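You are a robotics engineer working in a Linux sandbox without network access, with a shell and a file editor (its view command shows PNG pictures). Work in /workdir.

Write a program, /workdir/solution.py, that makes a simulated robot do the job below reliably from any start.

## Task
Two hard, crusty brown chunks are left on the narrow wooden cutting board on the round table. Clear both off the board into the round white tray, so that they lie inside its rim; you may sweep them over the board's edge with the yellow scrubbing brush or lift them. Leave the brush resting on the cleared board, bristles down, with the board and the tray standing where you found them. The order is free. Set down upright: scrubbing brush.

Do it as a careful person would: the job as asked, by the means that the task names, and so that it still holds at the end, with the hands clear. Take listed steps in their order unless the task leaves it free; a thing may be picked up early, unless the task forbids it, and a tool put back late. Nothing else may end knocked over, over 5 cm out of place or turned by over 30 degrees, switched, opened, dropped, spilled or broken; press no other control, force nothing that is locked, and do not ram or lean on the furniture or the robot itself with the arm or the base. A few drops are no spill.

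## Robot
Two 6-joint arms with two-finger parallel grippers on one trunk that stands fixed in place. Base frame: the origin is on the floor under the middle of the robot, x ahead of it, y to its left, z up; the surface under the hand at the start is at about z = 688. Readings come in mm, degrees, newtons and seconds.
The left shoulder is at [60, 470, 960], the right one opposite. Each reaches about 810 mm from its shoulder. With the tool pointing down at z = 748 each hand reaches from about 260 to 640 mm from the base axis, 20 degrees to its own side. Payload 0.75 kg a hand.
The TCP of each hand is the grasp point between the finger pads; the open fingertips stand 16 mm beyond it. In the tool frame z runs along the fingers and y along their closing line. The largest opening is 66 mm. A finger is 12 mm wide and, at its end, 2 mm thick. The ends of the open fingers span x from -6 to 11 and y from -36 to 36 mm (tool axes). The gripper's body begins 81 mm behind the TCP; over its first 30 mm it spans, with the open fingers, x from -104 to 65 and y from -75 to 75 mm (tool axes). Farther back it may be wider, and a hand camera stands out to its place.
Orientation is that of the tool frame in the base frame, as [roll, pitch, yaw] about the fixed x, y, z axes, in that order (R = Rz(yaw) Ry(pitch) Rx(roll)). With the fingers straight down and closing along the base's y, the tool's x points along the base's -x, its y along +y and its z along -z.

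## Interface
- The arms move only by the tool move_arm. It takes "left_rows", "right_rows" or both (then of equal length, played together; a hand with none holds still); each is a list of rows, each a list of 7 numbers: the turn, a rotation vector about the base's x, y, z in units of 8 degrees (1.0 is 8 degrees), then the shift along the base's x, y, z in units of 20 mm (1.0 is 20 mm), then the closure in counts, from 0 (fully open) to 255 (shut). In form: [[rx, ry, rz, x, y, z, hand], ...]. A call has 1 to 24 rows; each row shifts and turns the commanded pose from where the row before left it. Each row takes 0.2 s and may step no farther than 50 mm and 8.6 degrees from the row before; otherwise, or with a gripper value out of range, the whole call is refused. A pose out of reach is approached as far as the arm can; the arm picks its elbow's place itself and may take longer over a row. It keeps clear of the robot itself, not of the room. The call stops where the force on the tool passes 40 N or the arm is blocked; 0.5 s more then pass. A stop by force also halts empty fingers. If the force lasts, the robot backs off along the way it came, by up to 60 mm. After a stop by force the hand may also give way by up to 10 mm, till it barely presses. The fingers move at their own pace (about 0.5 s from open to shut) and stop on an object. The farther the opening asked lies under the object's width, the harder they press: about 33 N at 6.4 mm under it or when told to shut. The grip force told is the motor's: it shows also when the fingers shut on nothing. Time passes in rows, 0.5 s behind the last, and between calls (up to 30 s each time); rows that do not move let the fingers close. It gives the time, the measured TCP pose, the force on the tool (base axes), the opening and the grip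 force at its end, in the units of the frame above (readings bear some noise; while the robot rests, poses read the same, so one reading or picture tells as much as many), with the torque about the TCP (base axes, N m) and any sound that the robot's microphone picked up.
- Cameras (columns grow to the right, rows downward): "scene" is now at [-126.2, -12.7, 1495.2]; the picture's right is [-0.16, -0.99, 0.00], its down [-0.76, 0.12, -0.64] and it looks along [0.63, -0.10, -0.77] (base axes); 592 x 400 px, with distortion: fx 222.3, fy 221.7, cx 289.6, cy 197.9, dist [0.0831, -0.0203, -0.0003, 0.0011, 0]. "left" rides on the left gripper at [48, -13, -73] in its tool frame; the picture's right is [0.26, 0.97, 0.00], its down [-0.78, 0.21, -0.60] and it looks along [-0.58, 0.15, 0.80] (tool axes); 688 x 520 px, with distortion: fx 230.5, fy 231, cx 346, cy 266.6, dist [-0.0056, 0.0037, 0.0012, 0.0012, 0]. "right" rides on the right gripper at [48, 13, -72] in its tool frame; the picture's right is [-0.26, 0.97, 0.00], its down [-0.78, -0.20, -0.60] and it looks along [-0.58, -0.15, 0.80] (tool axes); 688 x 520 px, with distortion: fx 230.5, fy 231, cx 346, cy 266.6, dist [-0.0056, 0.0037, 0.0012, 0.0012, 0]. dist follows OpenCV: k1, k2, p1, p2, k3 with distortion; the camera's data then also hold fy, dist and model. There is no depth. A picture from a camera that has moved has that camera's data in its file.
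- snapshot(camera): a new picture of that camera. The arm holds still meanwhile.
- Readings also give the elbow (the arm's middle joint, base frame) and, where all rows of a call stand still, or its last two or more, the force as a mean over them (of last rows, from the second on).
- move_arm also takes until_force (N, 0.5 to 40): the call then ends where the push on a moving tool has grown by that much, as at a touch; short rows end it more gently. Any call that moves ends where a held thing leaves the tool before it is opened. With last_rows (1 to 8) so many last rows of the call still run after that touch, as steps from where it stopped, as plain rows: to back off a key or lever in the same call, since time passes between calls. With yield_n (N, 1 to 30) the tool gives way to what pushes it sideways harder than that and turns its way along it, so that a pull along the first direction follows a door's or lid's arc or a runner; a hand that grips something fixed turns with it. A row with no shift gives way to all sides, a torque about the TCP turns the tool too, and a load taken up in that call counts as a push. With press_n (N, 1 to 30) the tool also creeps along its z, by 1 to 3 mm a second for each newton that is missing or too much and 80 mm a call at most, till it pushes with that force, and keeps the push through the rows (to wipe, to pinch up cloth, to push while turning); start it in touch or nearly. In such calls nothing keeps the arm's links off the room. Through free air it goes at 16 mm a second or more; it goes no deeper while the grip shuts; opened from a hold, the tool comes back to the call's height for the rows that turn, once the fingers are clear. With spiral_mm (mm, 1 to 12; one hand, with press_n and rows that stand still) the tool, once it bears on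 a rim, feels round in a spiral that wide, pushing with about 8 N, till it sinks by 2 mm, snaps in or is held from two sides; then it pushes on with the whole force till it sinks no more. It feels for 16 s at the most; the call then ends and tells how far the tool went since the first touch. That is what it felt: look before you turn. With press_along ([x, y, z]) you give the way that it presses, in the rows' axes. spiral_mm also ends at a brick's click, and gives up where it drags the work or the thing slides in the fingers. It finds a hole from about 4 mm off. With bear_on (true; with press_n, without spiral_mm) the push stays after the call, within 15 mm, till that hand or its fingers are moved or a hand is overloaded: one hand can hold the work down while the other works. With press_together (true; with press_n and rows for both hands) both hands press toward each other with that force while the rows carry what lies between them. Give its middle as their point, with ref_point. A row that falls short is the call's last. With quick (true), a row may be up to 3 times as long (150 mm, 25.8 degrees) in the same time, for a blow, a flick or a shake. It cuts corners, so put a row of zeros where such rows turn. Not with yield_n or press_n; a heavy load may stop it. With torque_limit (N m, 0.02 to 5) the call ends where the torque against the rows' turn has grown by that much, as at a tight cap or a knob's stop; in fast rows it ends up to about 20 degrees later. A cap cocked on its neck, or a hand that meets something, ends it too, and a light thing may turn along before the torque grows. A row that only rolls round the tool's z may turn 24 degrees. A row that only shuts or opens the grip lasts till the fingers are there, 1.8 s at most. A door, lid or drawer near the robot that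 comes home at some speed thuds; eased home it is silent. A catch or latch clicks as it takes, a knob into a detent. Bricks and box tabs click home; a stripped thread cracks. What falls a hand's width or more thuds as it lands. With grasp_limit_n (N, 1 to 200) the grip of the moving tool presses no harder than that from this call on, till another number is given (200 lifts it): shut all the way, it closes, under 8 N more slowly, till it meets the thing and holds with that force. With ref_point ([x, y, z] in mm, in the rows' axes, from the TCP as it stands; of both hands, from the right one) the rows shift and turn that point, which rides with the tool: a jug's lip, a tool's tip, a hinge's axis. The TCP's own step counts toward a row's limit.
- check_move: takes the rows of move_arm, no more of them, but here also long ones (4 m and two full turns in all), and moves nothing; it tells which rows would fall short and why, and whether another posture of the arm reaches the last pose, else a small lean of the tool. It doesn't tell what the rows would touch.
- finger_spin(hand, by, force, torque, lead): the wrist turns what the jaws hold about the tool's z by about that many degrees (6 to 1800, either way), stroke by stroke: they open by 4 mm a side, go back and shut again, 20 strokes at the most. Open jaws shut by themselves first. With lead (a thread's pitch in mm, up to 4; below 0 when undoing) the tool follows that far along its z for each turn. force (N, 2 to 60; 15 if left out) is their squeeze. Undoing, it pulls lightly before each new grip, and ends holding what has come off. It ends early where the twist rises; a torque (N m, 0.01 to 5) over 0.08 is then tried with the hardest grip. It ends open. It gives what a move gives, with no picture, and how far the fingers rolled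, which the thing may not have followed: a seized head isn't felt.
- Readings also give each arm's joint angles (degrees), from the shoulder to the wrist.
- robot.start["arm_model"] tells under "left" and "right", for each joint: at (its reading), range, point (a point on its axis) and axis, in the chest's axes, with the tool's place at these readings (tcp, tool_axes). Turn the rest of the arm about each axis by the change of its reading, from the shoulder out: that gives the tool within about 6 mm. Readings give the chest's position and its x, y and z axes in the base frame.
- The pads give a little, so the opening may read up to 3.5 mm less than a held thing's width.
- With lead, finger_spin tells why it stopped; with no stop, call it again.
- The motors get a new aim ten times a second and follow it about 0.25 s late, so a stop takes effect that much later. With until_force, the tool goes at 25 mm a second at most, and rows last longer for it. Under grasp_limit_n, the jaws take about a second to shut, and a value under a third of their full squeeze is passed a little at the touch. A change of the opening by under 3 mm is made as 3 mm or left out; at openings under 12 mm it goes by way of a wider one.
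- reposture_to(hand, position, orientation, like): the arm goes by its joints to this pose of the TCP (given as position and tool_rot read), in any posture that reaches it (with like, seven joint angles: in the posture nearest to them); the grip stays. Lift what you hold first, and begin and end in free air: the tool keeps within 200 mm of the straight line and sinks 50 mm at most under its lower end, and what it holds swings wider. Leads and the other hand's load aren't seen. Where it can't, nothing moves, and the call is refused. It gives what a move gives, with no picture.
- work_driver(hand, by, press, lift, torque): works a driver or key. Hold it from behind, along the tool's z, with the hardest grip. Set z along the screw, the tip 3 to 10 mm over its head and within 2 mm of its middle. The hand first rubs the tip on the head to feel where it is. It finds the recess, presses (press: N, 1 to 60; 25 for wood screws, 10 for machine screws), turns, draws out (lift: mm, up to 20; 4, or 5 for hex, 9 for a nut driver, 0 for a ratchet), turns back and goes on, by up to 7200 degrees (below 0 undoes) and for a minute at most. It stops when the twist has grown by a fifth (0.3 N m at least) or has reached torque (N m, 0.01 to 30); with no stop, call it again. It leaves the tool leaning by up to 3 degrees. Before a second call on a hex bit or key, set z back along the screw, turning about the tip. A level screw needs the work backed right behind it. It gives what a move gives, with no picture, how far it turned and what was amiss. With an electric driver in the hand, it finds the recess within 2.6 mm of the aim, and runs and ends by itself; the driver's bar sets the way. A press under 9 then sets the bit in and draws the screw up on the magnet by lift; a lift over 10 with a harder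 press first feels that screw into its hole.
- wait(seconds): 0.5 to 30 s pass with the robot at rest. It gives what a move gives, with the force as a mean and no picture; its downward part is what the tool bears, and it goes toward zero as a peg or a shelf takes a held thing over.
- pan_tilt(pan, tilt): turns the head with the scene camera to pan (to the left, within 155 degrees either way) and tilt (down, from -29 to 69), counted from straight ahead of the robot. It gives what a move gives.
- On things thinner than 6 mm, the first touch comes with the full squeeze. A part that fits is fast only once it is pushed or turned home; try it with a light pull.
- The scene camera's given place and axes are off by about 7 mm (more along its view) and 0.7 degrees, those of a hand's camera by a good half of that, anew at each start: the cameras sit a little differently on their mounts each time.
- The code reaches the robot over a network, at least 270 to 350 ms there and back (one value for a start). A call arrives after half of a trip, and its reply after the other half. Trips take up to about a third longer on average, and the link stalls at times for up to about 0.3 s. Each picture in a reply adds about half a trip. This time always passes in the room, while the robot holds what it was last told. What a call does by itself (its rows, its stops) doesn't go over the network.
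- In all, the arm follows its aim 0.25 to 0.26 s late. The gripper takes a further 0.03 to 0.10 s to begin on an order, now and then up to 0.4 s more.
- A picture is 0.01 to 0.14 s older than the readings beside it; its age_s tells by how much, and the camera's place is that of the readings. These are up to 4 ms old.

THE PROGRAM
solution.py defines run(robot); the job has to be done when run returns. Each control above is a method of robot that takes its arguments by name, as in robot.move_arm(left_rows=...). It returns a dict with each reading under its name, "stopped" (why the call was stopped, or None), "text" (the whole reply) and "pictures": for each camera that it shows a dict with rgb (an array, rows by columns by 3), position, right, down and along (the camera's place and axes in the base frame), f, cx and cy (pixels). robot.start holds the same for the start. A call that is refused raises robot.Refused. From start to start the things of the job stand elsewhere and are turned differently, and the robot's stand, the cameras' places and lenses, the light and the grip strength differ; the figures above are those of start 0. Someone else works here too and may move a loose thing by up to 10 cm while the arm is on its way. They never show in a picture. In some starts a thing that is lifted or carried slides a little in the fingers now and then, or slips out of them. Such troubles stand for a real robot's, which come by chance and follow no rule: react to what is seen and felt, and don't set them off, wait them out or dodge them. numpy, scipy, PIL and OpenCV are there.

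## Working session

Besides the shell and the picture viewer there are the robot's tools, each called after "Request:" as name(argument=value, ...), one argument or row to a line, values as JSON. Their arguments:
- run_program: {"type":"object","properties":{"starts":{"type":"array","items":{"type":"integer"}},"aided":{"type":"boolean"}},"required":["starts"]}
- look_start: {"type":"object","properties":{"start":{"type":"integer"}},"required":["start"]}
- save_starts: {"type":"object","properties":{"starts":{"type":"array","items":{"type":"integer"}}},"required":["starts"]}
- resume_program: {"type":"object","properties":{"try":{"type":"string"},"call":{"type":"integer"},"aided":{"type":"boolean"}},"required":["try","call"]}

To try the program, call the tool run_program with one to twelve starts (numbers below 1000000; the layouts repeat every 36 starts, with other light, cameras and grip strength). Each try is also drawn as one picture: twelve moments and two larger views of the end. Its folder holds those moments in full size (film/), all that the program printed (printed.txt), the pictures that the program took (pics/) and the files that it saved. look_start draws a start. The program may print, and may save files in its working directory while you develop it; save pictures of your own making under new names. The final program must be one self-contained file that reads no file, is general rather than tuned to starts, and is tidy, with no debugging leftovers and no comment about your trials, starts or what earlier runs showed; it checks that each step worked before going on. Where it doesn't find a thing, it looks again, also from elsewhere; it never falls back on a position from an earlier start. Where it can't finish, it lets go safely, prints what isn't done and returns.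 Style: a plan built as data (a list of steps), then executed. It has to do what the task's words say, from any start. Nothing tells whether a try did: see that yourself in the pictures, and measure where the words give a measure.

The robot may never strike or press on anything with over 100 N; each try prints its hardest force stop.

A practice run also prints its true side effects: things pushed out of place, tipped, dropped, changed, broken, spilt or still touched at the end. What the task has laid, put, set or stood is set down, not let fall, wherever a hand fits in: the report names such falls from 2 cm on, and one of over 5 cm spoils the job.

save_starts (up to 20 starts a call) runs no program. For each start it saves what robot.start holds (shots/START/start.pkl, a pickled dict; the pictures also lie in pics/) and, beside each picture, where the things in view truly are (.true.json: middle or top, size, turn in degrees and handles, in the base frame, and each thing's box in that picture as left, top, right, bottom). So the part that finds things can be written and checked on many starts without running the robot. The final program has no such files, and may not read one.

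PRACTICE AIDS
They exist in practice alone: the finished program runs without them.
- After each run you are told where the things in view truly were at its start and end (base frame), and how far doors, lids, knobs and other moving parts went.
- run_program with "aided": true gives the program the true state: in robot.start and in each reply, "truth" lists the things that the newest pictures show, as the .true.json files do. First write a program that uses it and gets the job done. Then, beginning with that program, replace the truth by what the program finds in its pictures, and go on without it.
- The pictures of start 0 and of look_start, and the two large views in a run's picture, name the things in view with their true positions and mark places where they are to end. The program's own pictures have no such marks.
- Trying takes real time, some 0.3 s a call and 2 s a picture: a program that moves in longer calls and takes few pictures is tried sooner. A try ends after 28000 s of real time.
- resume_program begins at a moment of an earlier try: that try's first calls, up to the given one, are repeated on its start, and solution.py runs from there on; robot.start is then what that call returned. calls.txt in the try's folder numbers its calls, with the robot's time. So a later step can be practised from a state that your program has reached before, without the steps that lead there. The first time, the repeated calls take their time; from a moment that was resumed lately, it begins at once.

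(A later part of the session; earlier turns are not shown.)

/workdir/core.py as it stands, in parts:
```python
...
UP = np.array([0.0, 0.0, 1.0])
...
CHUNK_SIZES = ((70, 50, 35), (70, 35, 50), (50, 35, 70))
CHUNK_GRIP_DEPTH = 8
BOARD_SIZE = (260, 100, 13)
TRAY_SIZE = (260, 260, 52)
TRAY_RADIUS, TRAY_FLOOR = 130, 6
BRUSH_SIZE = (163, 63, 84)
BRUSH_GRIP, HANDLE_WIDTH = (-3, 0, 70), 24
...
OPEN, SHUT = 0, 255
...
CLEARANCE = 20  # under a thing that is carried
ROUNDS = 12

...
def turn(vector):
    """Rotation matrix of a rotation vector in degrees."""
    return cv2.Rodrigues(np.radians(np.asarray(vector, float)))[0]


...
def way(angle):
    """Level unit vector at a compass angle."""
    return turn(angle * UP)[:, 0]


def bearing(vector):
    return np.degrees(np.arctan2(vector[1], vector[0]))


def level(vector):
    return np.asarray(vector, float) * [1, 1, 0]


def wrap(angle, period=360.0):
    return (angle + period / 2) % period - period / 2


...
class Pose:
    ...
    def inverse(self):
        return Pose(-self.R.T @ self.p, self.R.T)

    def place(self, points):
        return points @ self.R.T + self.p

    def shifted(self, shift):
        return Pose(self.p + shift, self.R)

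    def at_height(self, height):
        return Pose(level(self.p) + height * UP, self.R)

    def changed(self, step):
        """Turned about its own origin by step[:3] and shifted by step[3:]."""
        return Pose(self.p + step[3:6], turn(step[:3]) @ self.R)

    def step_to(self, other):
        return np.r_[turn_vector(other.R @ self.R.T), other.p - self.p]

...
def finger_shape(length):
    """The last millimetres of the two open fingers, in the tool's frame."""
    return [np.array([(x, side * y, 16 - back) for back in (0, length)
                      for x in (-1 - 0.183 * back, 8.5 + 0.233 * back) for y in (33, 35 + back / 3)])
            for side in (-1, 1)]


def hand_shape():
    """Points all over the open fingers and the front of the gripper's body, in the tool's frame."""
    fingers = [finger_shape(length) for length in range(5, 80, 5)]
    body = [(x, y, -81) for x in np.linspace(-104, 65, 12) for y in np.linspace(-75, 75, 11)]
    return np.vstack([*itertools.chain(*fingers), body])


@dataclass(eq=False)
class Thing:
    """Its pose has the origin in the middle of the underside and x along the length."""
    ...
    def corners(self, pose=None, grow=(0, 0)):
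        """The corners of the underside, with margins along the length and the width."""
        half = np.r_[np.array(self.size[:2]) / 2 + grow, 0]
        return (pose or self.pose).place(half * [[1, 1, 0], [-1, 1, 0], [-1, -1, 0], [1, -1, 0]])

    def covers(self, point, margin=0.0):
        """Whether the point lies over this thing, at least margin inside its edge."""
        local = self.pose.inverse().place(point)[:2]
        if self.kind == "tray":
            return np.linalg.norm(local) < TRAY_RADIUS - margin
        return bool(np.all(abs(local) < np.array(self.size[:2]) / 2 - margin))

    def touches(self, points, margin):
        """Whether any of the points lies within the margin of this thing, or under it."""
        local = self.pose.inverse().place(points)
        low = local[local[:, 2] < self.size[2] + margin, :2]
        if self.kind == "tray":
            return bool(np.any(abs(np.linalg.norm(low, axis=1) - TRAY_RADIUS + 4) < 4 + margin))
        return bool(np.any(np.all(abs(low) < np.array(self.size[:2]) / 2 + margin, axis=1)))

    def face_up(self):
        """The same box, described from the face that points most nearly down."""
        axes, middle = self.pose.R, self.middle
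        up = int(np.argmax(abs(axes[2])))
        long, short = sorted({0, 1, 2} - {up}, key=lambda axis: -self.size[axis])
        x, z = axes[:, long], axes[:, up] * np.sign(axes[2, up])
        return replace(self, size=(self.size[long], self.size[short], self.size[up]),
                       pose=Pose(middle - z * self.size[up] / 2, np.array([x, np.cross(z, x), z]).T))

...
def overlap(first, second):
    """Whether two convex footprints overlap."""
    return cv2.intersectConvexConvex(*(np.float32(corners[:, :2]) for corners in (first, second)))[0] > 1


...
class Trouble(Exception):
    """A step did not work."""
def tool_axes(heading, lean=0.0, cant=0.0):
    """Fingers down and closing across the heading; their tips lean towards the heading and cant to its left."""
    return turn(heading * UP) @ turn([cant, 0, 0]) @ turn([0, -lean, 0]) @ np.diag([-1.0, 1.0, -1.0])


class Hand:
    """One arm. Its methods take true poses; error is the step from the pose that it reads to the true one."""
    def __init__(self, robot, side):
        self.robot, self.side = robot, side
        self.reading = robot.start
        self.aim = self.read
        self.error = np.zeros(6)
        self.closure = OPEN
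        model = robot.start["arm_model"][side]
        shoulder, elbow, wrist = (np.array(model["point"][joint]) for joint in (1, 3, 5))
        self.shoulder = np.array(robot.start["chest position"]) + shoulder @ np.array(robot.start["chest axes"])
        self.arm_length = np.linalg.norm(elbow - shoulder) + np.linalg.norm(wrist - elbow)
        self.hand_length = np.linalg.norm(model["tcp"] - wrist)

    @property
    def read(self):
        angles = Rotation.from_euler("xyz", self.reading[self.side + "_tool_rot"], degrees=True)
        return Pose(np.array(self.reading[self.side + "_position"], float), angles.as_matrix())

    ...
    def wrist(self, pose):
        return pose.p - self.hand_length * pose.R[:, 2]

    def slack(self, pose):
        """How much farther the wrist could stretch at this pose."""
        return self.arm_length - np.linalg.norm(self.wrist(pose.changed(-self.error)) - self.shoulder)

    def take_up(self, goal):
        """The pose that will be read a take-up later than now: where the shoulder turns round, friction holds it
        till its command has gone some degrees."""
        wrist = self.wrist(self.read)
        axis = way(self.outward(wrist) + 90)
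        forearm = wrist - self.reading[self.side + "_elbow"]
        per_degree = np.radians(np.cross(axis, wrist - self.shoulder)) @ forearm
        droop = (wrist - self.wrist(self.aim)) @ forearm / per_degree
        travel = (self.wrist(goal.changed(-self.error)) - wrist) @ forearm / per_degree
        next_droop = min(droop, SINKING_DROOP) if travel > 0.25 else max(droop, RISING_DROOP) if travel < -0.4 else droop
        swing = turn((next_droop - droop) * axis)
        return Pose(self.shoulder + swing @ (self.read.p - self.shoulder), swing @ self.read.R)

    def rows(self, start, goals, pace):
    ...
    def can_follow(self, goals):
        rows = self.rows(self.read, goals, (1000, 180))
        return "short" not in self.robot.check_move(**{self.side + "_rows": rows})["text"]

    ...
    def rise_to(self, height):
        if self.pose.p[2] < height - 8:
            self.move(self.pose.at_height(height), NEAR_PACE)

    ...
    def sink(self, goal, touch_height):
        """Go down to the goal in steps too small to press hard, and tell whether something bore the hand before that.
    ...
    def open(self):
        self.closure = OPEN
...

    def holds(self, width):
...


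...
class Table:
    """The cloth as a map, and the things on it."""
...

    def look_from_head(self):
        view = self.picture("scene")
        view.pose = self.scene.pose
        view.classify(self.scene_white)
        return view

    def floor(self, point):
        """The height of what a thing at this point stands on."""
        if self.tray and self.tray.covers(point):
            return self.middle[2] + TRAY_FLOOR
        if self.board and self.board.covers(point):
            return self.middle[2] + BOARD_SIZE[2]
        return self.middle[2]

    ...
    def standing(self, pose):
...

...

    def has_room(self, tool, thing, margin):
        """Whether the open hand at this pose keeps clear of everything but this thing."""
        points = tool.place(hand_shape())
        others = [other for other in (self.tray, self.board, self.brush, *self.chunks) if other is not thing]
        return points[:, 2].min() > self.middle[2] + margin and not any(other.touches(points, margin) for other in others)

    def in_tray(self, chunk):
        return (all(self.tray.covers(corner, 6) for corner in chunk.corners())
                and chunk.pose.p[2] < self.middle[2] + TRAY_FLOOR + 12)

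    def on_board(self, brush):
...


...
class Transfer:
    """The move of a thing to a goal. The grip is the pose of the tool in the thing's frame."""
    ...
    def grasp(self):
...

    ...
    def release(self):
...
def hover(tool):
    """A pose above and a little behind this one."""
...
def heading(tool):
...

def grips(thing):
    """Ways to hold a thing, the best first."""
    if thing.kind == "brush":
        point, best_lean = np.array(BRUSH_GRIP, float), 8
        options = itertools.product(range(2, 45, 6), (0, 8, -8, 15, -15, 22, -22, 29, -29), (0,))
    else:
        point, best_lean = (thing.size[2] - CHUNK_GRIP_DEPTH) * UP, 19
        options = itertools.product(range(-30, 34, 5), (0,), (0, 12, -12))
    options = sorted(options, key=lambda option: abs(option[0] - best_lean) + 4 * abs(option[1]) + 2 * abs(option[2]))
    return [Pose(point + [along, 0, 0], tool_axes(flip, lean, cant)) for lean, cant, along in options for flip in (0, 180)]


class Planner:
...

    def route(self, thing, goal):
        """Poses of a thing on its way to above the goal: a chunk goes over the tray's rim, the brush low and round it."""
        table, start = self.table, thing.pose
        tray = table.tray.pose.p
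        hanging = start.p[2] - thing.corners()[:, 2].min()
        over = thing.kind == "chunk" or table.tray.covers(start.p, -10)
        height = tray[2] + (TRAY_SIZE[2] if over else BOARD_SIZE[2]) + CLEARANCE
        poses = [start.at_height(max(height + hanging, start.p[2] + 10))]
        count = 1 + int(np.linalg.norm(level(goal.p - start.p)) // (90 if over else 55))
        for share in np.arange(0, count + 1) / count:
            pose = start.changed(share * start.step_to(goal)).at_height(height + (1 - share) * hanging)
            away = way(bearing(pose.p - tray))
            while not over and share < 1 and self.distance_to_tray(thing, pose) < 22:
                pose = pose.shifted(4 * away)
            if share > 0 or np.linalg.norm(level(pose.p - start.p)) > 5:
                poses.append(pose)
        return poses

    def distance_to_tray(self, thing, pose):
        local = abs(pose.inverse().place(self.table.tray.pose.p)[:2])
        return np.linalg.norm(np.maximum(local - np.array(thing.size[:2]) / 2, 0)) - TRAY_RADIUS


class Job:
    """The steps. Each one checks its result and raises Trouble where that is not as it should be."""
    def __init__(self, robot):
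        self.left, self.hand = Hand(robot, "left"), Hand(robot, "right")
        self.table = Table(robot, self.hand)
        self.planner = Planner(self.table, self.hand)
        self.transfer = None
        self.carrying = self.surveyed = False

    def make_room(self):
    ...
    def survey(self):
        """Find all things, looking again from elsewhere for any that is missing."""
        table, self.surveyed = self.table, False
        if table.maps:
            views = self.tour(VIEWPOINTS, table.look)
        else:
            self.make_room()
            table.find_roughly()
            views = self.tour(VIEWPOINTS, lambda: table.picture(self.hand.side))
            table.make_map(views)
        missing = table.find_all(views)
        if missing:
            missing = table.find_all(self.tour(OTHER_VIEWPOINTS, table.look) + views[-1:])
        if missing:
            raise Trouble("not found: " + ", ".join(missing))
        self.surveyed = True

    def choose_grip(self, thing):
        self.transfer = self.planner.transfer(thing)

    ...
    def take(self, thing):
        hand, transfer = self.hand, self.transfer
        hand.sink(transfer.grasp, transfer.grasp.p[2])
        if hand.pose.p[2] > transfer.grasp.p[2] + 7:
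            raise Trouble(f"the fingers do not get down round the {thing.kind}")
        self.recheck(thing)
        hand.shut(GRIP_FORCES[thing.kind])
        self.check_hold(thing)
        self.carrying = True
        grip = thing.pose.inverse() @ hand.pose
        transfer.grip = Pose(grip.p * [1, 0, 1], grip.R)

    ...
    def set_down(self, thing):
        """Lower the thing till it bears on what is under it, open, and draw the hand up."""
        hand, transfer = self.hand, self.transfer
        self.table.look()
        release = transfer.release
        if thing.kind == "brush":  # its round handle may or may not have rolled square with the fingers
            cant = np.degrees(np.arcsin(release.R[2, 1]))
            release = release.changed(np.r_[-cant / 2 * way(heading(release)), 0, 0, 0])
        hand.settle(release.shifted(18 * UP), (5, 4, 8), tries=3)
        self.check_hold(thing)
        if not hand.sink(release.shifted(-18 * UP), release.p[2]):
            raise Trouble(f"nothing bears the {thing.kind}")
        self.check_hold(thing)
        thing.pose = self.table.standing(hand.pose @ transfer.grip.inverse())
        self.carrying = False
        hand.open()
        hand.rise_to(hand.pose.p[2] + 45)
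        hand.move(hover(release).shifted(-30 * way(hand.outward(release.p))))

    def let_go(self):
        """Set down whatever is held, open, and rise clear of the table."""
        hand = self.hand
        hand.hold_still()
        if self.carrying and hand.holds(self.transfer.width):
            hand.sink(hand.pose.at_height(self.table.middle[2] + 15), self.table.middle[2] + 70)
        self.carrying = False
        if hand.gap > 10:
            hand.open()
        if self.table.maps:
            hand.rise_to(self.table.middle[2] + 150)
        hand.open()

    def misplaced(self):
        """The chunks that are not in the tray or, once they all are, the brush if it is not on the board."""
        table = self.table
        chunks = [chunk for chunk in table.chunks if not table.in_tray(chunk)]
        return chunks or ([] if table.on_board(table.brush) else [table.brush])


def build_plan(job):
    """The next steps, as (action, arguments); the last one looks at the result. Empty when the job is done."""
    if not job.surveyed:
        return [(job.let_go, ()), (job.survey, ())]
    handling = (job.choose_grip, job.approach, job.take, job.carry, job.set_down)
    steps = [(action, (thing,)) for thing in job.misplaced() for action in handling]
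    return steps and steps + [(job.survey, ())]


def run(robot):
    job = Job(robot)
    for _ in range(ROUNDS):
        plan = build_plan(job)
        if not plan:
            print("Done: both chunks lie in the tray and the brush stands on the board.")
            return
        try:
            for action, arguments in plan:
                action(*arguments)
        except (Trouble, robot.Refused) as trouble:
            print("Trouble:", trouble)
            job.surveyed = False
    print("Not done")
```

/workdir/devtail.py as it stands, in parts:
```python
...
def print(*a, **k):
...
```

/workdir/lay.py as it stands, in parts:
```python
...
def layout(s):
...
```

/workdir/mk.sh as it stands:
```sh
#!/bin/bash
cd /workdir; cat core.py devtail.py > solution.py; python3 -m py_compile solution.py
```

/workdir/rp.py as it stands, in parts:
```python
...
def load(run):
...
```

```bash
cd /workdir && cp core.py core_v2.py && python3 - <<'E'
s=open('core.py').read()
def rep(a,b,n=1):
    global s
    assert s.count(a)==n,(s.count(a),a)
    s=s.replace(a,b)
def between(a,b,new):
    global s
    i=s.index(a); j=s.index(b,i)
    s=s[:i]+new+s[j:]

rep('''TRAY_RADIUS, TRAY_FLOOR = 130, 6
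''','''TRAY_RADIUS, TRAY_FLAT_RADIUS, TRAY_FLOOR = 130, 100, 6
''')
between('def hand_shape():','@dataclass(eq=False)','''def hand_shape():
    """Points all over the open fingers, the front of the gripper's body and its drive, in the tool's frame."""
    fingers = [finger_shape(length) for length in range(5, 80, 5)]
    body = list(itertools.product(np.linspace(-104, 65, 12), np.linspace(-75, 75, 11), [-81]))
    drive = list(itertools.product([-120], (-25, 0, 25), (-100, -140)))
    return np.vstack([*itertools.chain(*fingers), body, drive])


''')
between('    def touches(self, points, margin):','    def face_up','''    def distance(self, points):
        """How far the nearest of the points is above or beside this thing; of the tray only the wall counts."""
        local = self.pose.inverse().place(points)
        if self.kind == "tray":
            beside = abs(np.linalg.norm(local[:, :2], axis=1) - TRAY_RADIUS + 4) - 4
        else:
            beside = np.max(abs(local[:, :2]) - np.array(self.size[:2]) / 2, axis=1)
        return np.maximum(beside, local[:, 2] - self.size[2]).min()

''')
rep('''        self.arm_length = np.linalg.norm(elbow - shoulder) + np.linalg.norm(wrist - elbow)
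        self.hand_length = np.linalg.norm(model["tcp"] - wrist)
''','''        self.upper_arm, self.forearm = np.linalg.norm(elbow - shoulder), np.linalg.norm(wrist - elbow)
        self.hand_length = np.linalg.norm(model["tcp"] - wrist)
        self.shape = hand_shape()
''')
between('    def slack(self, pose):','        wrist = self.wrist(self.read)','''    def slack(self, pose):
        """How much farther the wrist could stretch at this pose."""
        return self.upper_arm + self.forearm - np.linalg.norm(self.wrist(pose.changed(-self.error)) - self.shoulder)

    def bend(self, pose):
        """How much steeper than the forearm the hand points at this pose; a straight wrist cannot be steered."""
        pose = pose.changed(-self.error)
        span = self.wrist(pose) - self.shoulder
        length, side = np.linalg.norm(span), way(bearing(span) + 90)
        cosine = (self.forearm ** 2 + length ** 2 - self.upper_arm ** 2) / (2 * self.forearm * length)
        forearm = turn(np.degrees(np.arccos(min(cosine, 1))) * side) @ span / length
        return np.degrees(np.arctan2(np.cross(forearm, pose.R[:, 2]) @ side, forearm @ pose.R[:, 2]))

    def take_up(self, goal):
        """The pose as read, swung back by the idle travel that a move to the goal will begin with: where the shoulder
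        turns round, friction holds it till its command has gone some degrees."""
''')
between('    def look_from_head(self):','    def floor(self','')
between('    def has_room(self','    def in_tray','''    def others(self, thing):
        return [other for other in (self.tray, self.board, self.brush, *self.chunks) if other is not thing]

    def room(self, points, thing):
        """How far the points keep from the cloth and from everything but this thing."""
        return min(points[:, 2].min() - self.middle[2], *(other.distance(points) for other in self.others(thing)))

''')
between('def grips(thing):','    def route(self','''def strain(*limits):
    """A cost from (value, easy value, limit) triples: each adds from 0 to 1, and a limit that is reached forbids."""
    shares = [max(0, (value - easy) / (limit - easy)) for value, easy, limit in limits]
    return sum(shares) if max(shares) < 1 else np.inf


def grips(thing):
    """Ways to hold a thing, each with its cost."""
    if thing.kind == "brush":
        point, best_lean = np.array(BRUSH_GRIP, float), 8
        options = itertools.product(range(2, 45, 6), (0, 8, -8, 15, -15, 22, -22, 29, -29), (0,))
    else:
        point, best_lean = (thing.size[2] - CHUNK_GRIP_DEPTH) * UP, 20
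        options = itertools.product(range(-30, 34, 5), (0,), (0, 12, -12))
    return [(strain((abs(lean - best_lean), 0, 200), (abs(cant), 0, 50), (abs(along), 0, 40)),
             Pose(point + [along, 0, 0], tool_axes(flip, lean, cant)))
            for lean, cant, along in options for flip in (0, 180)]


class Planner:
    """Finds a grip, a goal and a route that the hand has room for and the arm reaches with bent joints."""

    def __init__(self, table, hand):
        self.table, self.hand = table, hand

    def transfer(self, thing):
        for transfer in self.transfers(thing)[:60]:
            down = [hover(transfer.grasp), transfer.grasp.shifted(-8 * UP)]
            across = [pose @ transfer.grip for pose in self.route(thing, transfer.goal)]
            if self.hand.can_follow(down + across + [transfer.release.shifted(-12 * UP)]):
                return transfer
        raise Trouble(f"no grip takes the {thing.kind} to its place")

    def transfers(self, thing):
        """Each grip with its two best goals, the easiest first."""
        goals = self.tray_goals(thing) if thing.kind == "chunk" else self.board_goals(thing)
        found = []
        for grip_cost, grip in grips(thing):
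            grip_cost += self.awkwardness(thing.pose @ grip, thing)
            if grip_cost < np.inf:
                found += cheapest((grip_cost + cost + self.awkwardness(goal @ grip, thing), Transfer(thing, grip, goal))
                                  for cost, goal in goals if self.faces_away(goal @ grip))[:2]
        return [transfer for _, transfer in cheapest(found)]

    def faces_away(self, tool):
        return abs(wrap(heading(tool) - self.hand.outward(tool.p))) < 135

    def awkwardness(self, tool, thing):
        """The cost of a pose of the open hand. It keeps out of the space behind the tray, where flowers overhang."""
        hand, tray = self.hand, self.table.tray.pose.p
        if not self.faces_away(tool):
            return np.inf
        points = tool.place(hand.shape)
        ahead, aside, _ = ((points - tray) @ turn(hand.outward(tray) * UP)).T
        return strain((hand.slack(tool), 36, 10), (hand.bend(tool), 10, 3), (self.table.room(points, thing), 4, -4),
                      (np.max(ahead, where=abs(aside) < TRAY_RADIUS + 30, initial=0), 35, 62))

    def is_free(self, thing, goal):
        others = [other.corners() for other in self.table.others(thing) if other.kind in ("chunk", "brush")]
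        return not any(overlap(thing.corners(goal, (8, 8)), other) for other in others)

    def tray_goals(self, chunk):
        """Places on the tray's flat floor, each with its cost; best beside the middle, to leave room for the other chunk.

        Tipping the chunk a little lets the hand lean more than it could where it took it.
        """
        middle = self.table.tray.pose.p + TRAY_FLOOR * UP
        outward = self.hand.outward(middle)
        side = way(outward + 90) * (1 if wrap(self.hand.outward(chunk.pose.p) - outward) > 0 else -1)
        goals = []
        for back, across, flip in itertools.product(range(15, 70, 10), (0, 20, -20, 40, -40, 55, -55, 70, -70), (0, 180)):
            spot = middle - back * way(outward) + across * side
            goal = Pose(spot, turn((outward + flip) * UP))
            radius = np.linalg.norm(chunk.corners(goal) - middle, axis=1).max()
            cost = strain((radius, TRAY_FLAT_RADIUS, TRAY_FLAT_RADIUS + 15), (abs(across), 40, -1), (across < 0, 0, 20))
            if cost < np.inf and self.is_free(chunk, goal):
                goals += [(cost + tip / 50, goal.changed(np.r_[-tip * way(outward + 90), 0, 0, chunk.size[0] / 2 * np.radians(tip)]))
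                          for tip in (0, 5, 10, 15)]
        return goals

    def board_goals(self, brush):
        """The middle of the board, lengthwise either way round; best the way that follows the tray's curve."""
        board, tray = self.table.board.pose, self.table.tray.pose.p
        goals = [Pose(board.p + BOARD_SIZE[2] * UP, turn((board.yaw + flip) * UP)) for flip in (0, 180)]
        swing = wrap(bearing(board.p - tray) - bearing(brush.pose.p - tray))
        return [(abs(wrap(goal.yaw - brush.pose.yaw - swing)) / 2000, goal) for goal in goals if self.is_free(brush, goal)]

''')
between('    def route(self','    def distance_to_tray','''    def route(self, thing, goal):
        """Poses of a thing on its way to above the goal: a chunk goes over the tray's rim, the brush low and round it."""
        start, tray = thing.pose, self.table.tray
        over = thing.kind == "chunk" or tray.covers(start.p, -10)
        height = tray.pose.p[2] + (TRAY_SIZE[2] if over else BOARD_SIZE[2]) + CLEARANCE

        def raised(pose):
            return pose.shifted((height - thing.corners(pose)[:, 2].min()) * UP)

        poses = [start.at_height(max(raised(start).p[2], start.p[2] + 10))]
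        count = 1 + int(np.linalg.norm(level(goal.p - start.p)) // (90 if over else 55))
        for share in np.arange(0, count + 1) / count:
            pose = raised(start.changed(share * start.step_to(goal)))
            away = way(bearing(pose.p - tray.pose.p))
            while not over and share < 1 and self.distance_to_tray(thing, pose) < 22:
                pose = pose.shifted(4 * away)
            if share > 0 or np.linalg.norm(level(pose.p - start.p)) > 5:
                poses.append(pose)
        return poses

''')
rep('''def grips(thing):''','''def cheapest(options):
    """The (cost, option) pairs that are allowed, by rising cost."""
    return sorted((option for option in options if option[0] < np.inf), key=lambda option: option[0])


def grips(thing):''')
open('core.py','w').write(s)
E
cat > tp.py <<'E'
# planner offline on true layouts
from lay import *
import time,sys
def setup(s):
    d=layout(s); st=pickle.load(open(f'shots/{s}/start.pkl','rb'))
    class R: start=st
    h=Hand(R,'right'); t=Table(R,h)
    def th(kind,size,x,z): return Thing(kind,size,Pose(np.array([*x['centre'][:2],z],float),turn(x['yaw']*UP)))
    t.tray=th('tray',TRAY_SIZE,d['round tray'],699); t.board=th('board',BOARD_SIZE,d['fruit board'],699); t.brush=th('brush',BRUSH_SIZE,d['scrubbing brush'],699)
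    t.chunks=[th('chunk',CHUNK_SIZES[0],x,712) for _,x in sorted(d['chunks'].items(),reverse=True)][:2]; t.middle=t.tray.pose.p.copy()
    return d,h,t,Planner(t,h)
def desc(h,t,x,d):
    T=t.tray.pose.p; o=h.outward(T); rel=(x.goal.p-T)@turn(o*UP)
    b=d['fabric flower bouquet']; bp=Pose(np.array(b['centre']),turn(b['yaw']*UP))
    gap=min(np.max(abs(bp.inverse().place(p.place(h.shape))[:,:2])-np.array(b['size'][:2])/2,axis=1).min() for p in (x.grasp,x.release))
    return f"[{x.thing.kind} grip {180-x.grasp.tilt:.0f}/{x.grip.p[0]:.0f}/c{np.degrees(np.arcsin(x.grip.R[2,1])):.0f} rel {180-x.release.tilt:.0f} at {rel[:2].round()} sl {h.slack(x.grasp):.0f},{h.slack(x.release):.0f} b {h.bend(x.grasp):.0f},{h.bend(x.release):.0f} bq {gap:.0f}]"
if __name__=='__main__':
  for s in map(int,sys.argv[1:]):
    d,h,t,P=setup(s); out=[]; t0=time.time()
    for th in (*t.chunks,t.brush):
        X=P.transfers(th); out.append(desc(h,t,X[0],d)); th.pose=t.standing(X[0].goal)
    print(s,*out,round(time.time()-t0,1))
E
python3 tp.py 0 2 7 10 11 14 15 25 45 4 8 12 17 21 3 5 6 13 19 23 1 20 29
```

```text
0 [chunk grip 25/0/c0 rel 25 at [-35. -40.] sl 207,39 b 10,40 bq -8] [chunk grip 25/0/c0 rel 25 at [-35.  40.] sl 179,39 b 15,40 bq 3] [brush grip 8/-3/c0 rel 8 at [-195.   17.] sl 43,110 b 61,59 bq 21] 2.0
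2 [chunk grip 25/0/c0 rel 25 at [-35. -40.] sl 207,39 b 10,40 bq -8] [chunk grip 25/0/c0 rel 25 at [-35.  40.] sl 179,39 b 15,40 bq 3] [brush grip 17/-3/c15 rel 17 at [-195.   17.] sl 41,160 b 54,36 bq 40] 1.9
7 [chunk grip 20/0/c0 rel 25 at [-35. -40.] sl 237,100 b 12,26 bq 4] [chunk grip 20/0/c0 rel 25 at [-35.  40.] sl 239,100 b 12,26 bq 4] [brush grip 8/-3/c0 rel 8 at [-195.  -12.] sl 61,175 b 57,48 bq 23] 2.0
10 [chunk grip 20/0/c0 rel 25 at [-35. -40.] sl 242,97 b 11,27 bq -0] [chunk grip 20/0/c0 rel 25 at [-35.  40.] sl 228,97 b 14,27 bq 6] [brush grip 14/-3/c0 rel 14 at [-195.    5.] sl 46,166 b 54,51 bq -17] 1.9
11 [chunk grip 20/0/c0 rel 25 at [-35. -40.] sl 237,100 b 12,26 bq 4] [chunk grip 20/0/c0 rel 25 at [-35.  40.] sl 239,100 b 12,26 bq 4] [brush grip 20/-3/c0 rel 20 at [-195.  -12.] sl 48,172 b 48,49 bq -4] 2.0
14 [chunk grip 20/0/c0 rel 25 at [-35. -40.] sl 242,97 b 11,27 bq -0] [chunk grip 20/0/c0 rel 25 at [-35.  40.] sl 228,97 b 14,27 bq 6] [brush grip 8/-3/c0 rel 8 at [-195.    5.] sl 77,169 b 53,50 bq 20] 2.1
15 [chunk grip 20/0/c0 rel 25 at [-35. -40.] sl 240,90 b 11,28 bq -7] [chunk grip 20/0/c0 rel 25 at [-35.  40.] sl 210,90 b 17,28 bq 5] [brush grip 8/-3/c0 rel 8 at [-194.   20.] sl 74,159 b 54,52 bq 7] 2.1
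25 [chunk grip 20/0/c0 rel 25 at [-35. -40.] sl 240,90 b 11,28 bq -7] [chunk grip 20/0/c0 rel 25 at [-35.  40.] sl 210,90 b 17,28 bq 5] [brush grip 8/-3/c0 rel 8 at [-194.   20.] sl 37,159 b 62,52 bq -30] 2.3
45 [chunk grip 20/0/c0 rel 25 at [-35. -40.] sl 241,91 b 11,28 bq -7] [chunk grip 20/0/c0 rel 25 at [-35.  40.] sl 211,91 b 17,28 bq 5] [brush grip 8/-3/c0 rel 8 at [-194.   20.] sl 78,159 b 53,52 bq 8] 2.0
4 [chunk grip 25/0/c0 rel 25 at [-35. -40.] sl 203,47 b 11,37 bq 2] [chunk grip 25/0/c0 rel 25 at [-35.  40.] sl 204,47 b 10,37 bq 2] [brush grip 20/-3/c0 rel 20 at [-195.  -11.] sl 49,121 b 47,57 bq 42] 2.0
8 [chunk grip 25/0/c0 rel 25 at [-35. -40.] sl 203,47 b 11,37 bq 2] [chunk grip 25/0/c0 rel 25 at [-35.  40.] sl 204,47 b 10,37 bq 2] [brush grip 20/-3/c0 rel 20 at [-195.  -11.] sl 49,121 b 48,57 bq 46] 2.0
12 [chunk grip 25/0/c0 rel 25 at [-35. -40.] sl 203,47 b 11,37 bq 2] [chunk grip 25/0/c0 rel 25 at [-35.  40.] sl 205,47 b 10,37 bq 2] [brush grip 26/-3/c0 rel 26 at [-195.  -11.] sl 50,119 b 44,58 bq 42] 2.0
17 [chunk grip 25/0/c0 rel 25 at [-35. -40.] sl 203,47 b 11,37 bq 2] [chunk grip 25/0/c0 rel 25 at [-35.  40.] sl 205,47 b 10,37 bq 2] [brush grip 32/-3/c0 rel 32 at [-195.  -11.] sl 37,116 b 37,60 bq 26] 2.0
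21 [chunk grip 25/0/c0 rel 25 at [-35. -40.] sl 203,47 b 11,37 bq 2] [chunk grip 25/0/c0 rel 25 at [-35.  40.] sl 204,47 b 10,37 bq 2] [brush grip 32/-3/c0 rel 32 at [-195.  -11.] sl 36,116 b 37,60 bq 26] 2.0
3 [chunk grip 25/0/c0 rel 25 at [-35. -40.] sl 208,46 b 10,38 bq -2] [chunk grip 25/0/c0 rel 25 at [-35.  40.] sl 195,46 b 12,38 bq 3] [brush grip 20/-3/c0 rel 20 at [-194.    3.] sl 48,113 b 49,60 bq 33] 2.1
5 [chunk grip 25/0/c0 rel 25 at [-35. -40.] sl 208,45 b 10,38 bq -2] [chunk grip 25/0/c0 rel 25 at [-35.  40.] sl 194,45 b 12,38 bq 3] [brush grip 14/-3/c0 rel 14 at [-194.    3.] sl 43,116 b 55,58 bq 24] 2.1
6 [chunk grip 25/0/c0 rel 25 at [-35. -40.] sl 208,46 b 10,38 bq -2] [chunk grip 25/0/c0 rel 25 at [-35.  40.] sl 195,46 b 12,38 bq 4] [brush grip 14/-3/c0 rel 14 at [-194.    3.] sl 42,117 b 55,58 bq 27] 2.1
13 [chunk grip 25/0/c0 rel 25 at [-35. -40.] sl 208,45 b 10,38 bq -2] [chunk grip 25/0/c0 rel 25 at [-35.  40.] sl 194,45 b 12,38 bq 4] [brush grip 8/-3/c0 rel 8 at [-194.    3.] sl 45,119 b 60,57 bq 32] 2.1
19 [chunk grip 25/0/c0 rel 25 at [-35. -40.] sl 208,46 b 10,38 bq -2] [chunk grip 25/0/c0 rel 25 at [-35.  40.] sl 195,46 b 12,38 bq 4] [brush grip 26/-3/c0 rel 26 at [-194.    3.] sl 35,109 b 44,62 bq 10] 2.1
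23 [chunk grip 25/0/c0 rel 25 at [-35. -40.] sl 208,46 b 10,38 bq -2] [chunk grip 25/0/c0 rel 25 at [-35.  40.] sl 194,46 b 12,38 bq 4] [brush grip 32/-3/c0 rel 32 at [-194.    3.] sl 52,104 b 33,65 bq 26] 2.1
1 [chunk grip 25/0/c0 rel 25 at [-35. -40.] sl 207,39 b 10,40 bq -8] [chunk grip 25/0/c0 rel 25 at [-35.  40.] sl 179,39 b 15,40 bq 3] [brush grip 14/-3/c0 rel 14 at [-195.   17.] sl 50,105 b 53,61 bq 21] 2.0
20 [chunk grip 25/0/c0 rel 25 at [-35. -40.] sl 207,39 b 10,40 bq -8] [chunk grip 25/0/c0 rel 25 at [-35.  40.] sl 179,39 b 15,40 bq 3] [brush grip 26/-3/c0 rel 26 at [-195.   17.] sl 47,94 b 40,67 bq 10] 2.1
29 [chunk grip 25/0/c0 rel 25 at [-35. -40.] sl 206,38 b 10,40 bq -8] [chunk grip 25/0/c0 rel 25 at [-35.  40.] sl 179,38 b 15,40 bq 3] [brush grip 26/-3/c0 rel 26 at [-195.   17.] sl 47,94 b 40,67 bq 11] 2.0
```

```bash
cd /workdir && python3 - <<'E'
from lay import *
for s in (25,10,11,15,19):
    d=layout(s); T=np.array(d['round tray']['centre']); b=d['scrubbing brush']
    print(s,((np.array(b['centre'])-T)@turn(46*UP)).round(),b['yaw'],d['fabric flower bouquet'])
import cv2
ims=[cv2.imread(f'shots/{s}/pics/000_scene.png')[30:290,90:400] for s in (25,10)]
cv2.imwrite('v/a.png',cv2.resize(np.hstack(ims),None,fx=2.5,fy=2.5,interpolation=cv2.INTER_CUBIC))
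E
cat dv.py; ls runs/012_start25 runs/012_start25/film runs/013_start25 runs/013_start25/pics
```

```text
25 [ -45. -213.   15.] -135.0 {'name': 'fabric flower bouquet', 'centre': [585.0, 112.0, 941.0], 'size': [248.0, 312.0, 473.0], 'yaw': -134.0, 'tilt': 5, 'foot_top_z': [689.0, 1193.0], 'box': [134, 317, 497, 538]}
10 [ -45. -213.   15.] -135.0 {'name': 'fabric flower bouquet', 'centre': [621.0, 77.0, 941.0], 'size': [248.0, 312.0, 473.0], 'yaw': -134.0, 'tilt': 5, 'foot_top_z': [689.0, 1193.0], 'box': [157, 319, 473, 538]}
11 [ -45. -214.   15.] -135.0 {'name': 'fabric flower bouquet', 'centre': [656.0, 41.0, 941.0], 'size': [248.0, 312.0, 473.0], 'yaw': -134.0, 'tilt': 5, 'foot_top_z': [689.0, 1193.0], 'box': [187, 339, 417, 537]}
15 [ -82. -213.   15.] -135.0 {'name': 'fabric flower bouquet', 'centre': [585.0, 112.0, 941.0], 'size': [248.0, 312.0, 473.0], 'yaw': -134.0, 'tilt': 5, 'foot_top_z': [689.0, 1193.0], 'box': [216, 299, 553, 539]}
19 [ -44. -214.   15.] -135.0 {'name': 'fabric flower bouquet', 'centre': [656.0, 112.0, 941.0], 'size': [248.0, 312.0, 473.0], 'yaw': -134.0, 'tilt': 5, 'foot_top_z': [689.0, 1193.0], 'box': [184, 328, 415, 537]}
# usage: dv.py run call call ...  -> montage of the pictures of these calls
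import sys,pickle,vis,cv2,numpy as np
C=pickle.load(open(f'runs/{sys.argv[1]}/calls.pkl','rb'))
ims=[]
for a in sys.argv[2:]:
    for p in C[int(a)][2]['pictures'].values():
        im=p['rgb'].copy(); cv2.putText(im,a,(5,20),0,0.7,(0,255,255),2); ims.append(im)
vis.save('v/a.png',cv2.resize(vis.grid(ims,3),None,fx=0.8,fy=0.8,interpolation=cv2.INTER_AREA))
runs/012_start25:
calls.pkl
calls.txt
dev.txt
film
film.png
pics
printed.txt
solution.py

runs/012_start25/film:
00_0s.png
01_14s.png
02_35s.png
03_47s.png
04_61s.png
05_78s.png
06_95s.png
07_113s.png
08_136s.png
09_154s.png
10_177s.png
11_203s.png

runs/013_start25:
calls.txt
film
film.png
o.pkl
pics
printed.txt
solution.py

runs/013_start25/pics:
000_left.json
000_left.png
000_right.json
000_right.png
000_scene.json
000_scene.png
005_scene.json
005_scene.png
007_scene.json
007_scene.png
009_scene.json
009_scene.png
011_scene.json
011_scene.png
013_scene.json
013_scene.png
017_scene.json
017_scene.png
019_scene.json
019_scene.png
022_scene.json
022_scene.png
024_right.json
024_right.png
027_right.json
027_right.png
029_right.json
029_right.png
032_left.json
032_left.png
034_left.json
034_left.png
```

View /workdir/v/a.png

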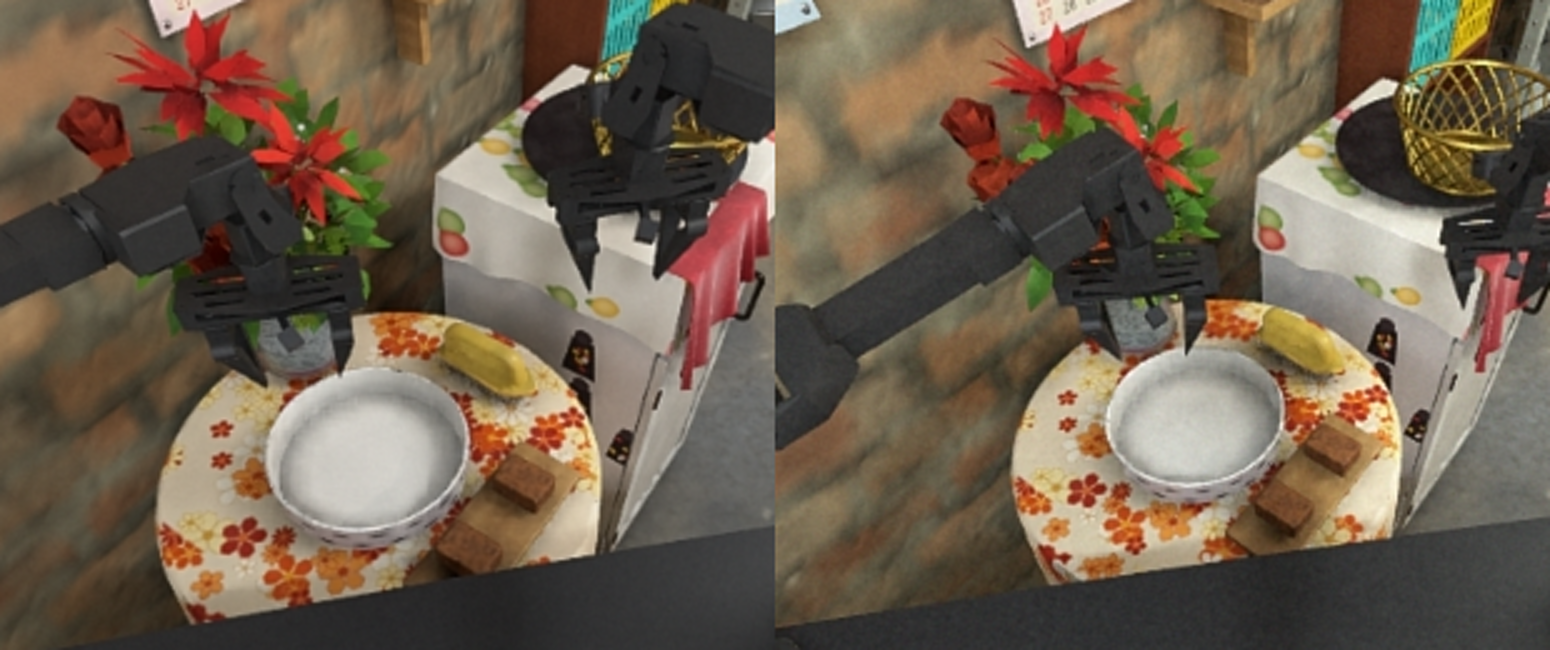

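```bash
cd /workdir && python3 - <<'E'
s=open('core.py').read()
def rep(a,b,n=1):
    global s
    assert s.count(a)==n,(s.count(a),a)
    s=s.replace(a,b)
def between(a,b,new):
    global s
    i=s.index(a); j=s.index(b,i) if b else len(s)
    s=s[:i]+new+s[j:]
between('def hand_shape():','@dataclass(eq=False)','''def hand_shape():
    """Points all over the open fingers, the gripper's body, its drive and its camera, in the tool's frame."""
    fingers = [finger_shape(length) for length in range(5, 80, 5)]
    body = list(itertools.product(np.linspace(-104, 65, 12), np.linspace(-75, 75, 11), [-81]))
    drive = list(itertools.product([-120], (-25, 0, 25), (-100, -140)))
    camera = list(itertools.product((36, 48, 60), (0, 13, 26), [-63]))
    return np.vstack([*itertools.chain(*fingers), body, drive, camera])


''')
rep('range(15, 70, 10)','range(12, 70, 10)')
rep('initial=0), 35, 62))','initial=0), 26, 60))')
rep('np.array(BRUSH_GRIP, float), 8','np.array(BRUSH_GRIP, float), 14')
rep('''        self.transfer = None
        self.carrying = self.surveyed = False
''','''        self.transfer = self.origin = None
        self.surveyed = False
        self.undone = "the things have not been found"
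''')
rep('''            raise Trouble("not found: " + ", ".join(missing))
        self.surveyed = True
''','''            raise Trouble("not found: " + ", ".join(missing))
        self.surveyed = True
''')
rep('''        self.carrying = True
        grip =''','''        self.origin = thing.pose
        grip =''')
rep('''        self.carrying = False
        hand.open()
        hand.rise_to(hand.pose.p[2] + 45)''','''        hand.open()
        hand.rise_to(hand.pose.p[2] + 45)''')
between('    def let_go(self):','    def misplaced','''    def is_holding(self):
        return self.hand.closure == SHUT and self.hand.holds(self.transfer.width)

    def turn_back(self, thing):
        """Make the place that the thing came from its goal; this is tried once."""
        self.transfer.goal, self.origin = self.origin, None
        thing.pose = self.hand.pose @ self.transfer.grip.inverse()

    def let_go(self):
        """Set down whatever is held where it is, open, and rise clear of the table."""
        hand, table = self.hand, self.table
        if self.is_holding():
            hand.sink(hand.pose.at_height(table.middle[2] + 15), table.middle[2] + 70)
        if hand.gap > 10:
            hand.open()
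        if table.maps:
            hand.rise_to(table.middle[2] + 150)
        hand.open()

''')
between('def build_plan(job):',None,'''def build_plan(job):
    """The next steps, as (action, arguments); the last one looks at the result. Empty when the job is done."""
    look_again = [(job.let_go, ()), (job.survey, ())]
    if job.is_holding() and job.origin:
        return [(action, (job.transfer.thing,)) for action in (job.turn_back, job.carry, job.set_down)] + look_again
    if not job.surveyed:
        return look_again
    handling = (job.choose_grip, job.approach, job.take, job.carry, job.set_down)
    steps = [(action, (thing,)) for thing in job.misplaced() for action in handling]
    return steps and steps + [(job.survey, ())]


def execute(job, plan, refusal):
    """Run the steps up to the first that fails; after that, nothing is taken as known."""
    try:
        for action, arguments in plan:
            action(*arguments)
    except (Trouble, refusal) as trouble:
        print("Trouble:", trouble)
        job.surveyed = False


def run(robot):
    job = Job(robot)
    for _ in range(ROUNDS):
        execute(job, build_plan(job), robot.Refused)
        if not build_plan(job):
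            print("Done: both chunks lie in the tray and the brush stands on the board.")
            return
    execute(job, [(job.let_go, ())], robot.Refused)
    print("Not done:", job.undone)
''')
rep('''            raise Trouble("not found: " + ", ".join(missing))
        self.surveyed = True
''','''            raise Trouble("not found: " + ", ".join(missing))
        self.surveyed = True
        self.undone = ", ".join([f"{sum(not table.in_tray(chunk) for chunk in table.chunks)} chunk(s) not in the tray",
                                 f"the brush {'is' if table.on_board(table.brush) else 'is not'} on the board"])
''')
rep('ROUNDS = 12','ROUNDS = 24')
open('core.py','w').write(s)
E
python3 tp.py 0 2 7 10 25 4 17 3 19; ./mk.sh
```

```text
0 [chunk grip 25/0/c0 rel 25 at [-42. -40.] sl 207,46 b 10,38 bq -1] [chunk grip 25/0/c0 rel 25 at [-42.  40.] sl 179,46 b 15,38 bq 10] [brush grip 14/-3/c0 rel 14 at [-195.   17.] sl 63,104 b 50,61 bq 30] 2.1
2 [chunk grip 25/0/c0 rel 25 at [-42. -40.] sl 207,46 b 10,38 bq -1] [chunk grip 25/0/c0 rel 25 at [-42.  40.] sl 179,46 b 15,38 bq 10] [brush grip 20/-3/c15 rel 20 at [-195.   17.] sl 39,152 b 54,39 bq 36] 1.9
7 [chunk grip 20/0/c0 rel 25 at [-42. -40.] sl 237,107 b 12,25 bq 11] [chunk grip 20/0/c0 rel 25 at [-42.  40.] sl 239,107 b 12,25 bq 11] [brush grip 14/-3/c0 rel 14 at [-195.  -12.] sl 80,174 b 47,48 bq 36] 2.1
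10 [chunk grip 20/0/c0 rel 25 at [-42. -40.] sl 242,104 b 11,26 bq 7] [chunk grip 20/0/c0 rel 25 at [-42.  40.] sl 228,104 b 14,26 bq 13] [brush grip 20/-3/c0 rel 20 at [-195.    5.] sl 65,162 b 43,53 bq -3] 2.1
25 [chunk grip 20/0/c0 rel 25 at [-42. -40.] sl 240,97 b 11,27 bq 0] [chunk grip 20/0/c0 rel 25 at [-42.  40.] sl 210,97 b 17,27 bq 12] [brush grip 14/-3/c0 rel 14 at [-194.   20.] sl 58,153 b 51,54 bq -18] 2.1
4 [chunk grip 25/0/c0 rel 25 at [-42. -40.] sl 203,54 b 11,35 bq 9] [chunk grip 25/0/c0 rel 25 at [-42.  40.] sl 204,54 b 10,35 bq 9] [brush grip 20/-3/c0 rel 20 at [-195.  -11.] sl 49,121 b 47,57 bq 42] 2.0
17 [chunk grip 25/0/c0 rel 25 at [-42. -40.] sl 203,54 b 11,35 bq 9] [chunk grip 25/0/c0 rel 25 at [-42.  40.] sl 205,54 b 10,35 bq 9] [brush grip 32/-3/c0 rel 32 at [-195.  -11.] sl 37,116 b 37,60 bq 26] 2.0
3 [chunk grip 25/0/c0 rel 25 at [-42. -40.] sl 208,52 b 10,36 bq 5] [chunk grip 25/0/c0 rel 25 at [-42.  40.] sl 195,52 b 12,36 bq 10] [brush grip 20/-3/c0 rel 20 at [-194.    3.] sl 48,113 b 49,60 bq 33] 2.1
19 [chunk grip 20/0/c0 rel 25 at [-42. -40.] sl 193,55 b 18,36 bq 7] [chunk grip 25/0/c0 rel 25 at [-42.  40.] sl 195,53 b 12,36 bq 10] [brush grip 26/-3/c0 rel 26 at [-194.    3.] sl 35,109 b 44,62 bq 10] 2.1
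```

Request:
run_program(
  starts=[0,2,25,7],
)

```text
start 0: the program ran to its end; ended at 206 s after 131 calls; force stops 0; side effects: none; picture: runs/014_start0/film.png
truly, at the start (base frame, mm): panela block middle [375.0, -106.0, 730.0], turned -135.0 degrees; coffee tray top [460.0, 84.0, 705.0], turned -135.0 degrees; panela block middle [290.0, -21.0, 730.0], turned -135.0 degrees; scrubbing brush middle [552.0, -138.0, 741.0], turned 27.0 degrees; fruit board middle [332.0, -64.0, 706.0], turned -45.0 degrees; fabric flower bouquet middle [621.0, 147.0, 941.0], turned -134.0 degrees; round tray middle [460.0, 84.0, 726.0], turned -135.0 degrees; glass vase middle [677.0, 167.0, 800.0], turned -135.0 degrees
truly, at the end (base frame, mm): panela block middle [470.0, 29.0, 723.0], turned -124.0 degrees; coffee tray top [460.0, 84.0, 705.0], turned -135.0 degrees; panela block middle [405.0, 76.0, 723.0], turned -126.0 degrees; scrubbing brush middle [338.0, -67.0, 754.0], turned -44.0 degrees; fruit board middle [332.0, -63.0, 706.0], turned -45.0 degrees; round tray middle [460.0, 84.0, 726.0], turned -135.0 degrees; fabric flower bouquet middle [621.0, 147.0, 941.0], turned -134.0 degrees; wicker basket middle [820.0, -410.0, 931.0], turned -135.0 degrees; glass vase middle [677.0, 167.0, 800.0], turned -135.0 degrees
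Done: both chunks lie in the tray and the brush stands on the board.

start 2: the program ran to its end; ended at 205 s after 130 calls; force stops 0; side effects: none; picture: runs/014_start2/film.png
truly, at the start (base frame, mm): panela block middle [375.0, -106.0, 730.0], turned -135.0 degrees; coffee tray top [460.0, 84.0, 705.0], turned -135.0 degrees; panela block middle [290.0, -21.0, 730.0], turned -135.0 degrees; scrubbing brush middle [571.0, -125.0, 742.0], turned -54.0 degrees; fruit board middle [332.0, -64.0, 706.0], turned -45.0 degrees; fabric flower bouquet middle [621.0, 147.0, 941.0], turned -134.0 degrees; round tray middle [460.0, 84.0, 726.0], turned -135.0 degrees
truly, at the end (base frame, mm): panela block middle [470.0, 29.0, 723.0], turned -124.0 degrees; coffee tray top [460.0, 84.0, 705.0], turned -135.0 degrees; panela block middle [399.0, 77.0, 723.0], turned -126.0 degrees; scrubbing brush middle [337.0, -62.0, 754.0], turned -45.0 degrees; fruit board middle [333.0, -63.0, 706.0], turned -45.0 degrees; fabric flower bouquet middle [621.0, 147.0, 941.0], turned -134.0 degrees; round tray middle [460.0, 84.0, 726.0], turned -135.0 degrees; wicker basket middle [820.0, -410.0, 931.0], turned -135.0 degrees; glass vase middle [677.0, 168.0, 800.0], turned -135.0 degrees
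Done: both chunks lie in the tray and the brush stands on the board.

start 25: the program ran to its end; ended at 200 s after 133 calls; force stops 0; side effects: none; picture: runs/014_start25/film.png
truly, at the start (base frame, mm): panela block middle [340.0, -141.0, 730.0], turned -135.0 degrees; coffee tray top [425.0, 48.0, 705.0], turned -135.0 degrees; panela block middle [255.0, -56.0, 730.0], turned -135.0 degrees; scrubbing brush middle [547.0, -132.0, 741.0], turned -135.0 degrees; fruit board middle [297.0, -99.0, 706.0], turned -45.0 degrees; fabric flower bouquet middle [585.0, 112.0, 941.0], turned -134.0 degrees; round tray middle [425.0, 48.0, 726.0], turned -135.0 degrees; glass vase middle [642.0, 132.0, 800.0], turned -135.0 degrees
truly, at the end (base frame, mm): panela block middle [436.0, -7.0, 723.0], turned -125.0 degrees; coffee tray top [425.0, 49.0, 705.0], turned -135.0 degrees; panela block middle [366.0, 36.0, 723.0], turned -125.0 degrees; scrubbing brush middle [295.0, -100.0, 754.0], turned 135.0 degrees; fruit board middle [297.0, -99.0, 706.0], turned -45.0 degrees; fabric flower bouquet middle [585.0, 112.0, 941.0], turned -134.0 degrees; round tray middle [425.0, 49.0, 726.0], turned -135.0 degrees; glass vase middle [642.0, 132.0, 800.0], turned -135.0 degrees; wicker basket middle [785.0, -445.0, 931.0], turned -135.0 degrees
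Done: both chunks lie in the tray and the brush stands on the board.

start 7: the program ran to its end; ended at 292 s after 181 calls; force stops 0; side effects: none; picture: runs/014_start7/film.png
truly, at the start (base frame, mm): panela block middle [410.0, -212.0, 730.0], turned -135.0 degrees; coffee tray top [495.0, -22.0, 705.0], turned -135.0 degrees; panela block middle [325.0, -127.0, 730.0], turned -135.0 degrees; scrubbing brush middle [580.0, -241.0, 741.0], turned -135.0 degrees; fruit board middle [368.0, -170.0, 706.0], turned -45.0 degrees; fabric flower bouquet middle [656.0, 41.0, 941.0], turned -134.0 degrees; round tray middle [495.0, -22.0, 726.0], turned -135.0 degrees; glass vase middle [713.0, 62.0, 800.0], turned -135.0 degrees
truly, at the end (base frame, mm): panela block middle [500.0, -79.0, 723.0], turned -135.0 degrees; coffee tray top [495.0, -22.0, 705.0], turned -135.0 degrees; panela block middle [441.0, -23.0, 723.0], turned -136.0 degrees; scrubbing brush middle [368.0, -175.0, 754.0], turned 133.0 degrees; fruit board middle [368.0, -169.0, 706.0], turned -45.0 degrees; round tray middle [495.0, -22.0, 726.0], turned -135.0 degrees; fabric flower bouquet middle [656.0, 41.0, 941.0], turned -134.0 degrees; glass vase middle [713.0, 62.0, 800.0], turned -135.0 degrees
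Trouble: the right arm was stopped (stopped in row 5 (right hand): the held thing left the tool; the commanded pose is now the measured one)
Trouble: the right arm was stopped (stopped in row 5 (right hand): the held thing left the tool; the commanded pose is now the measured one)
Done: both chunks lie in the tray and the brush stands on the board.
```

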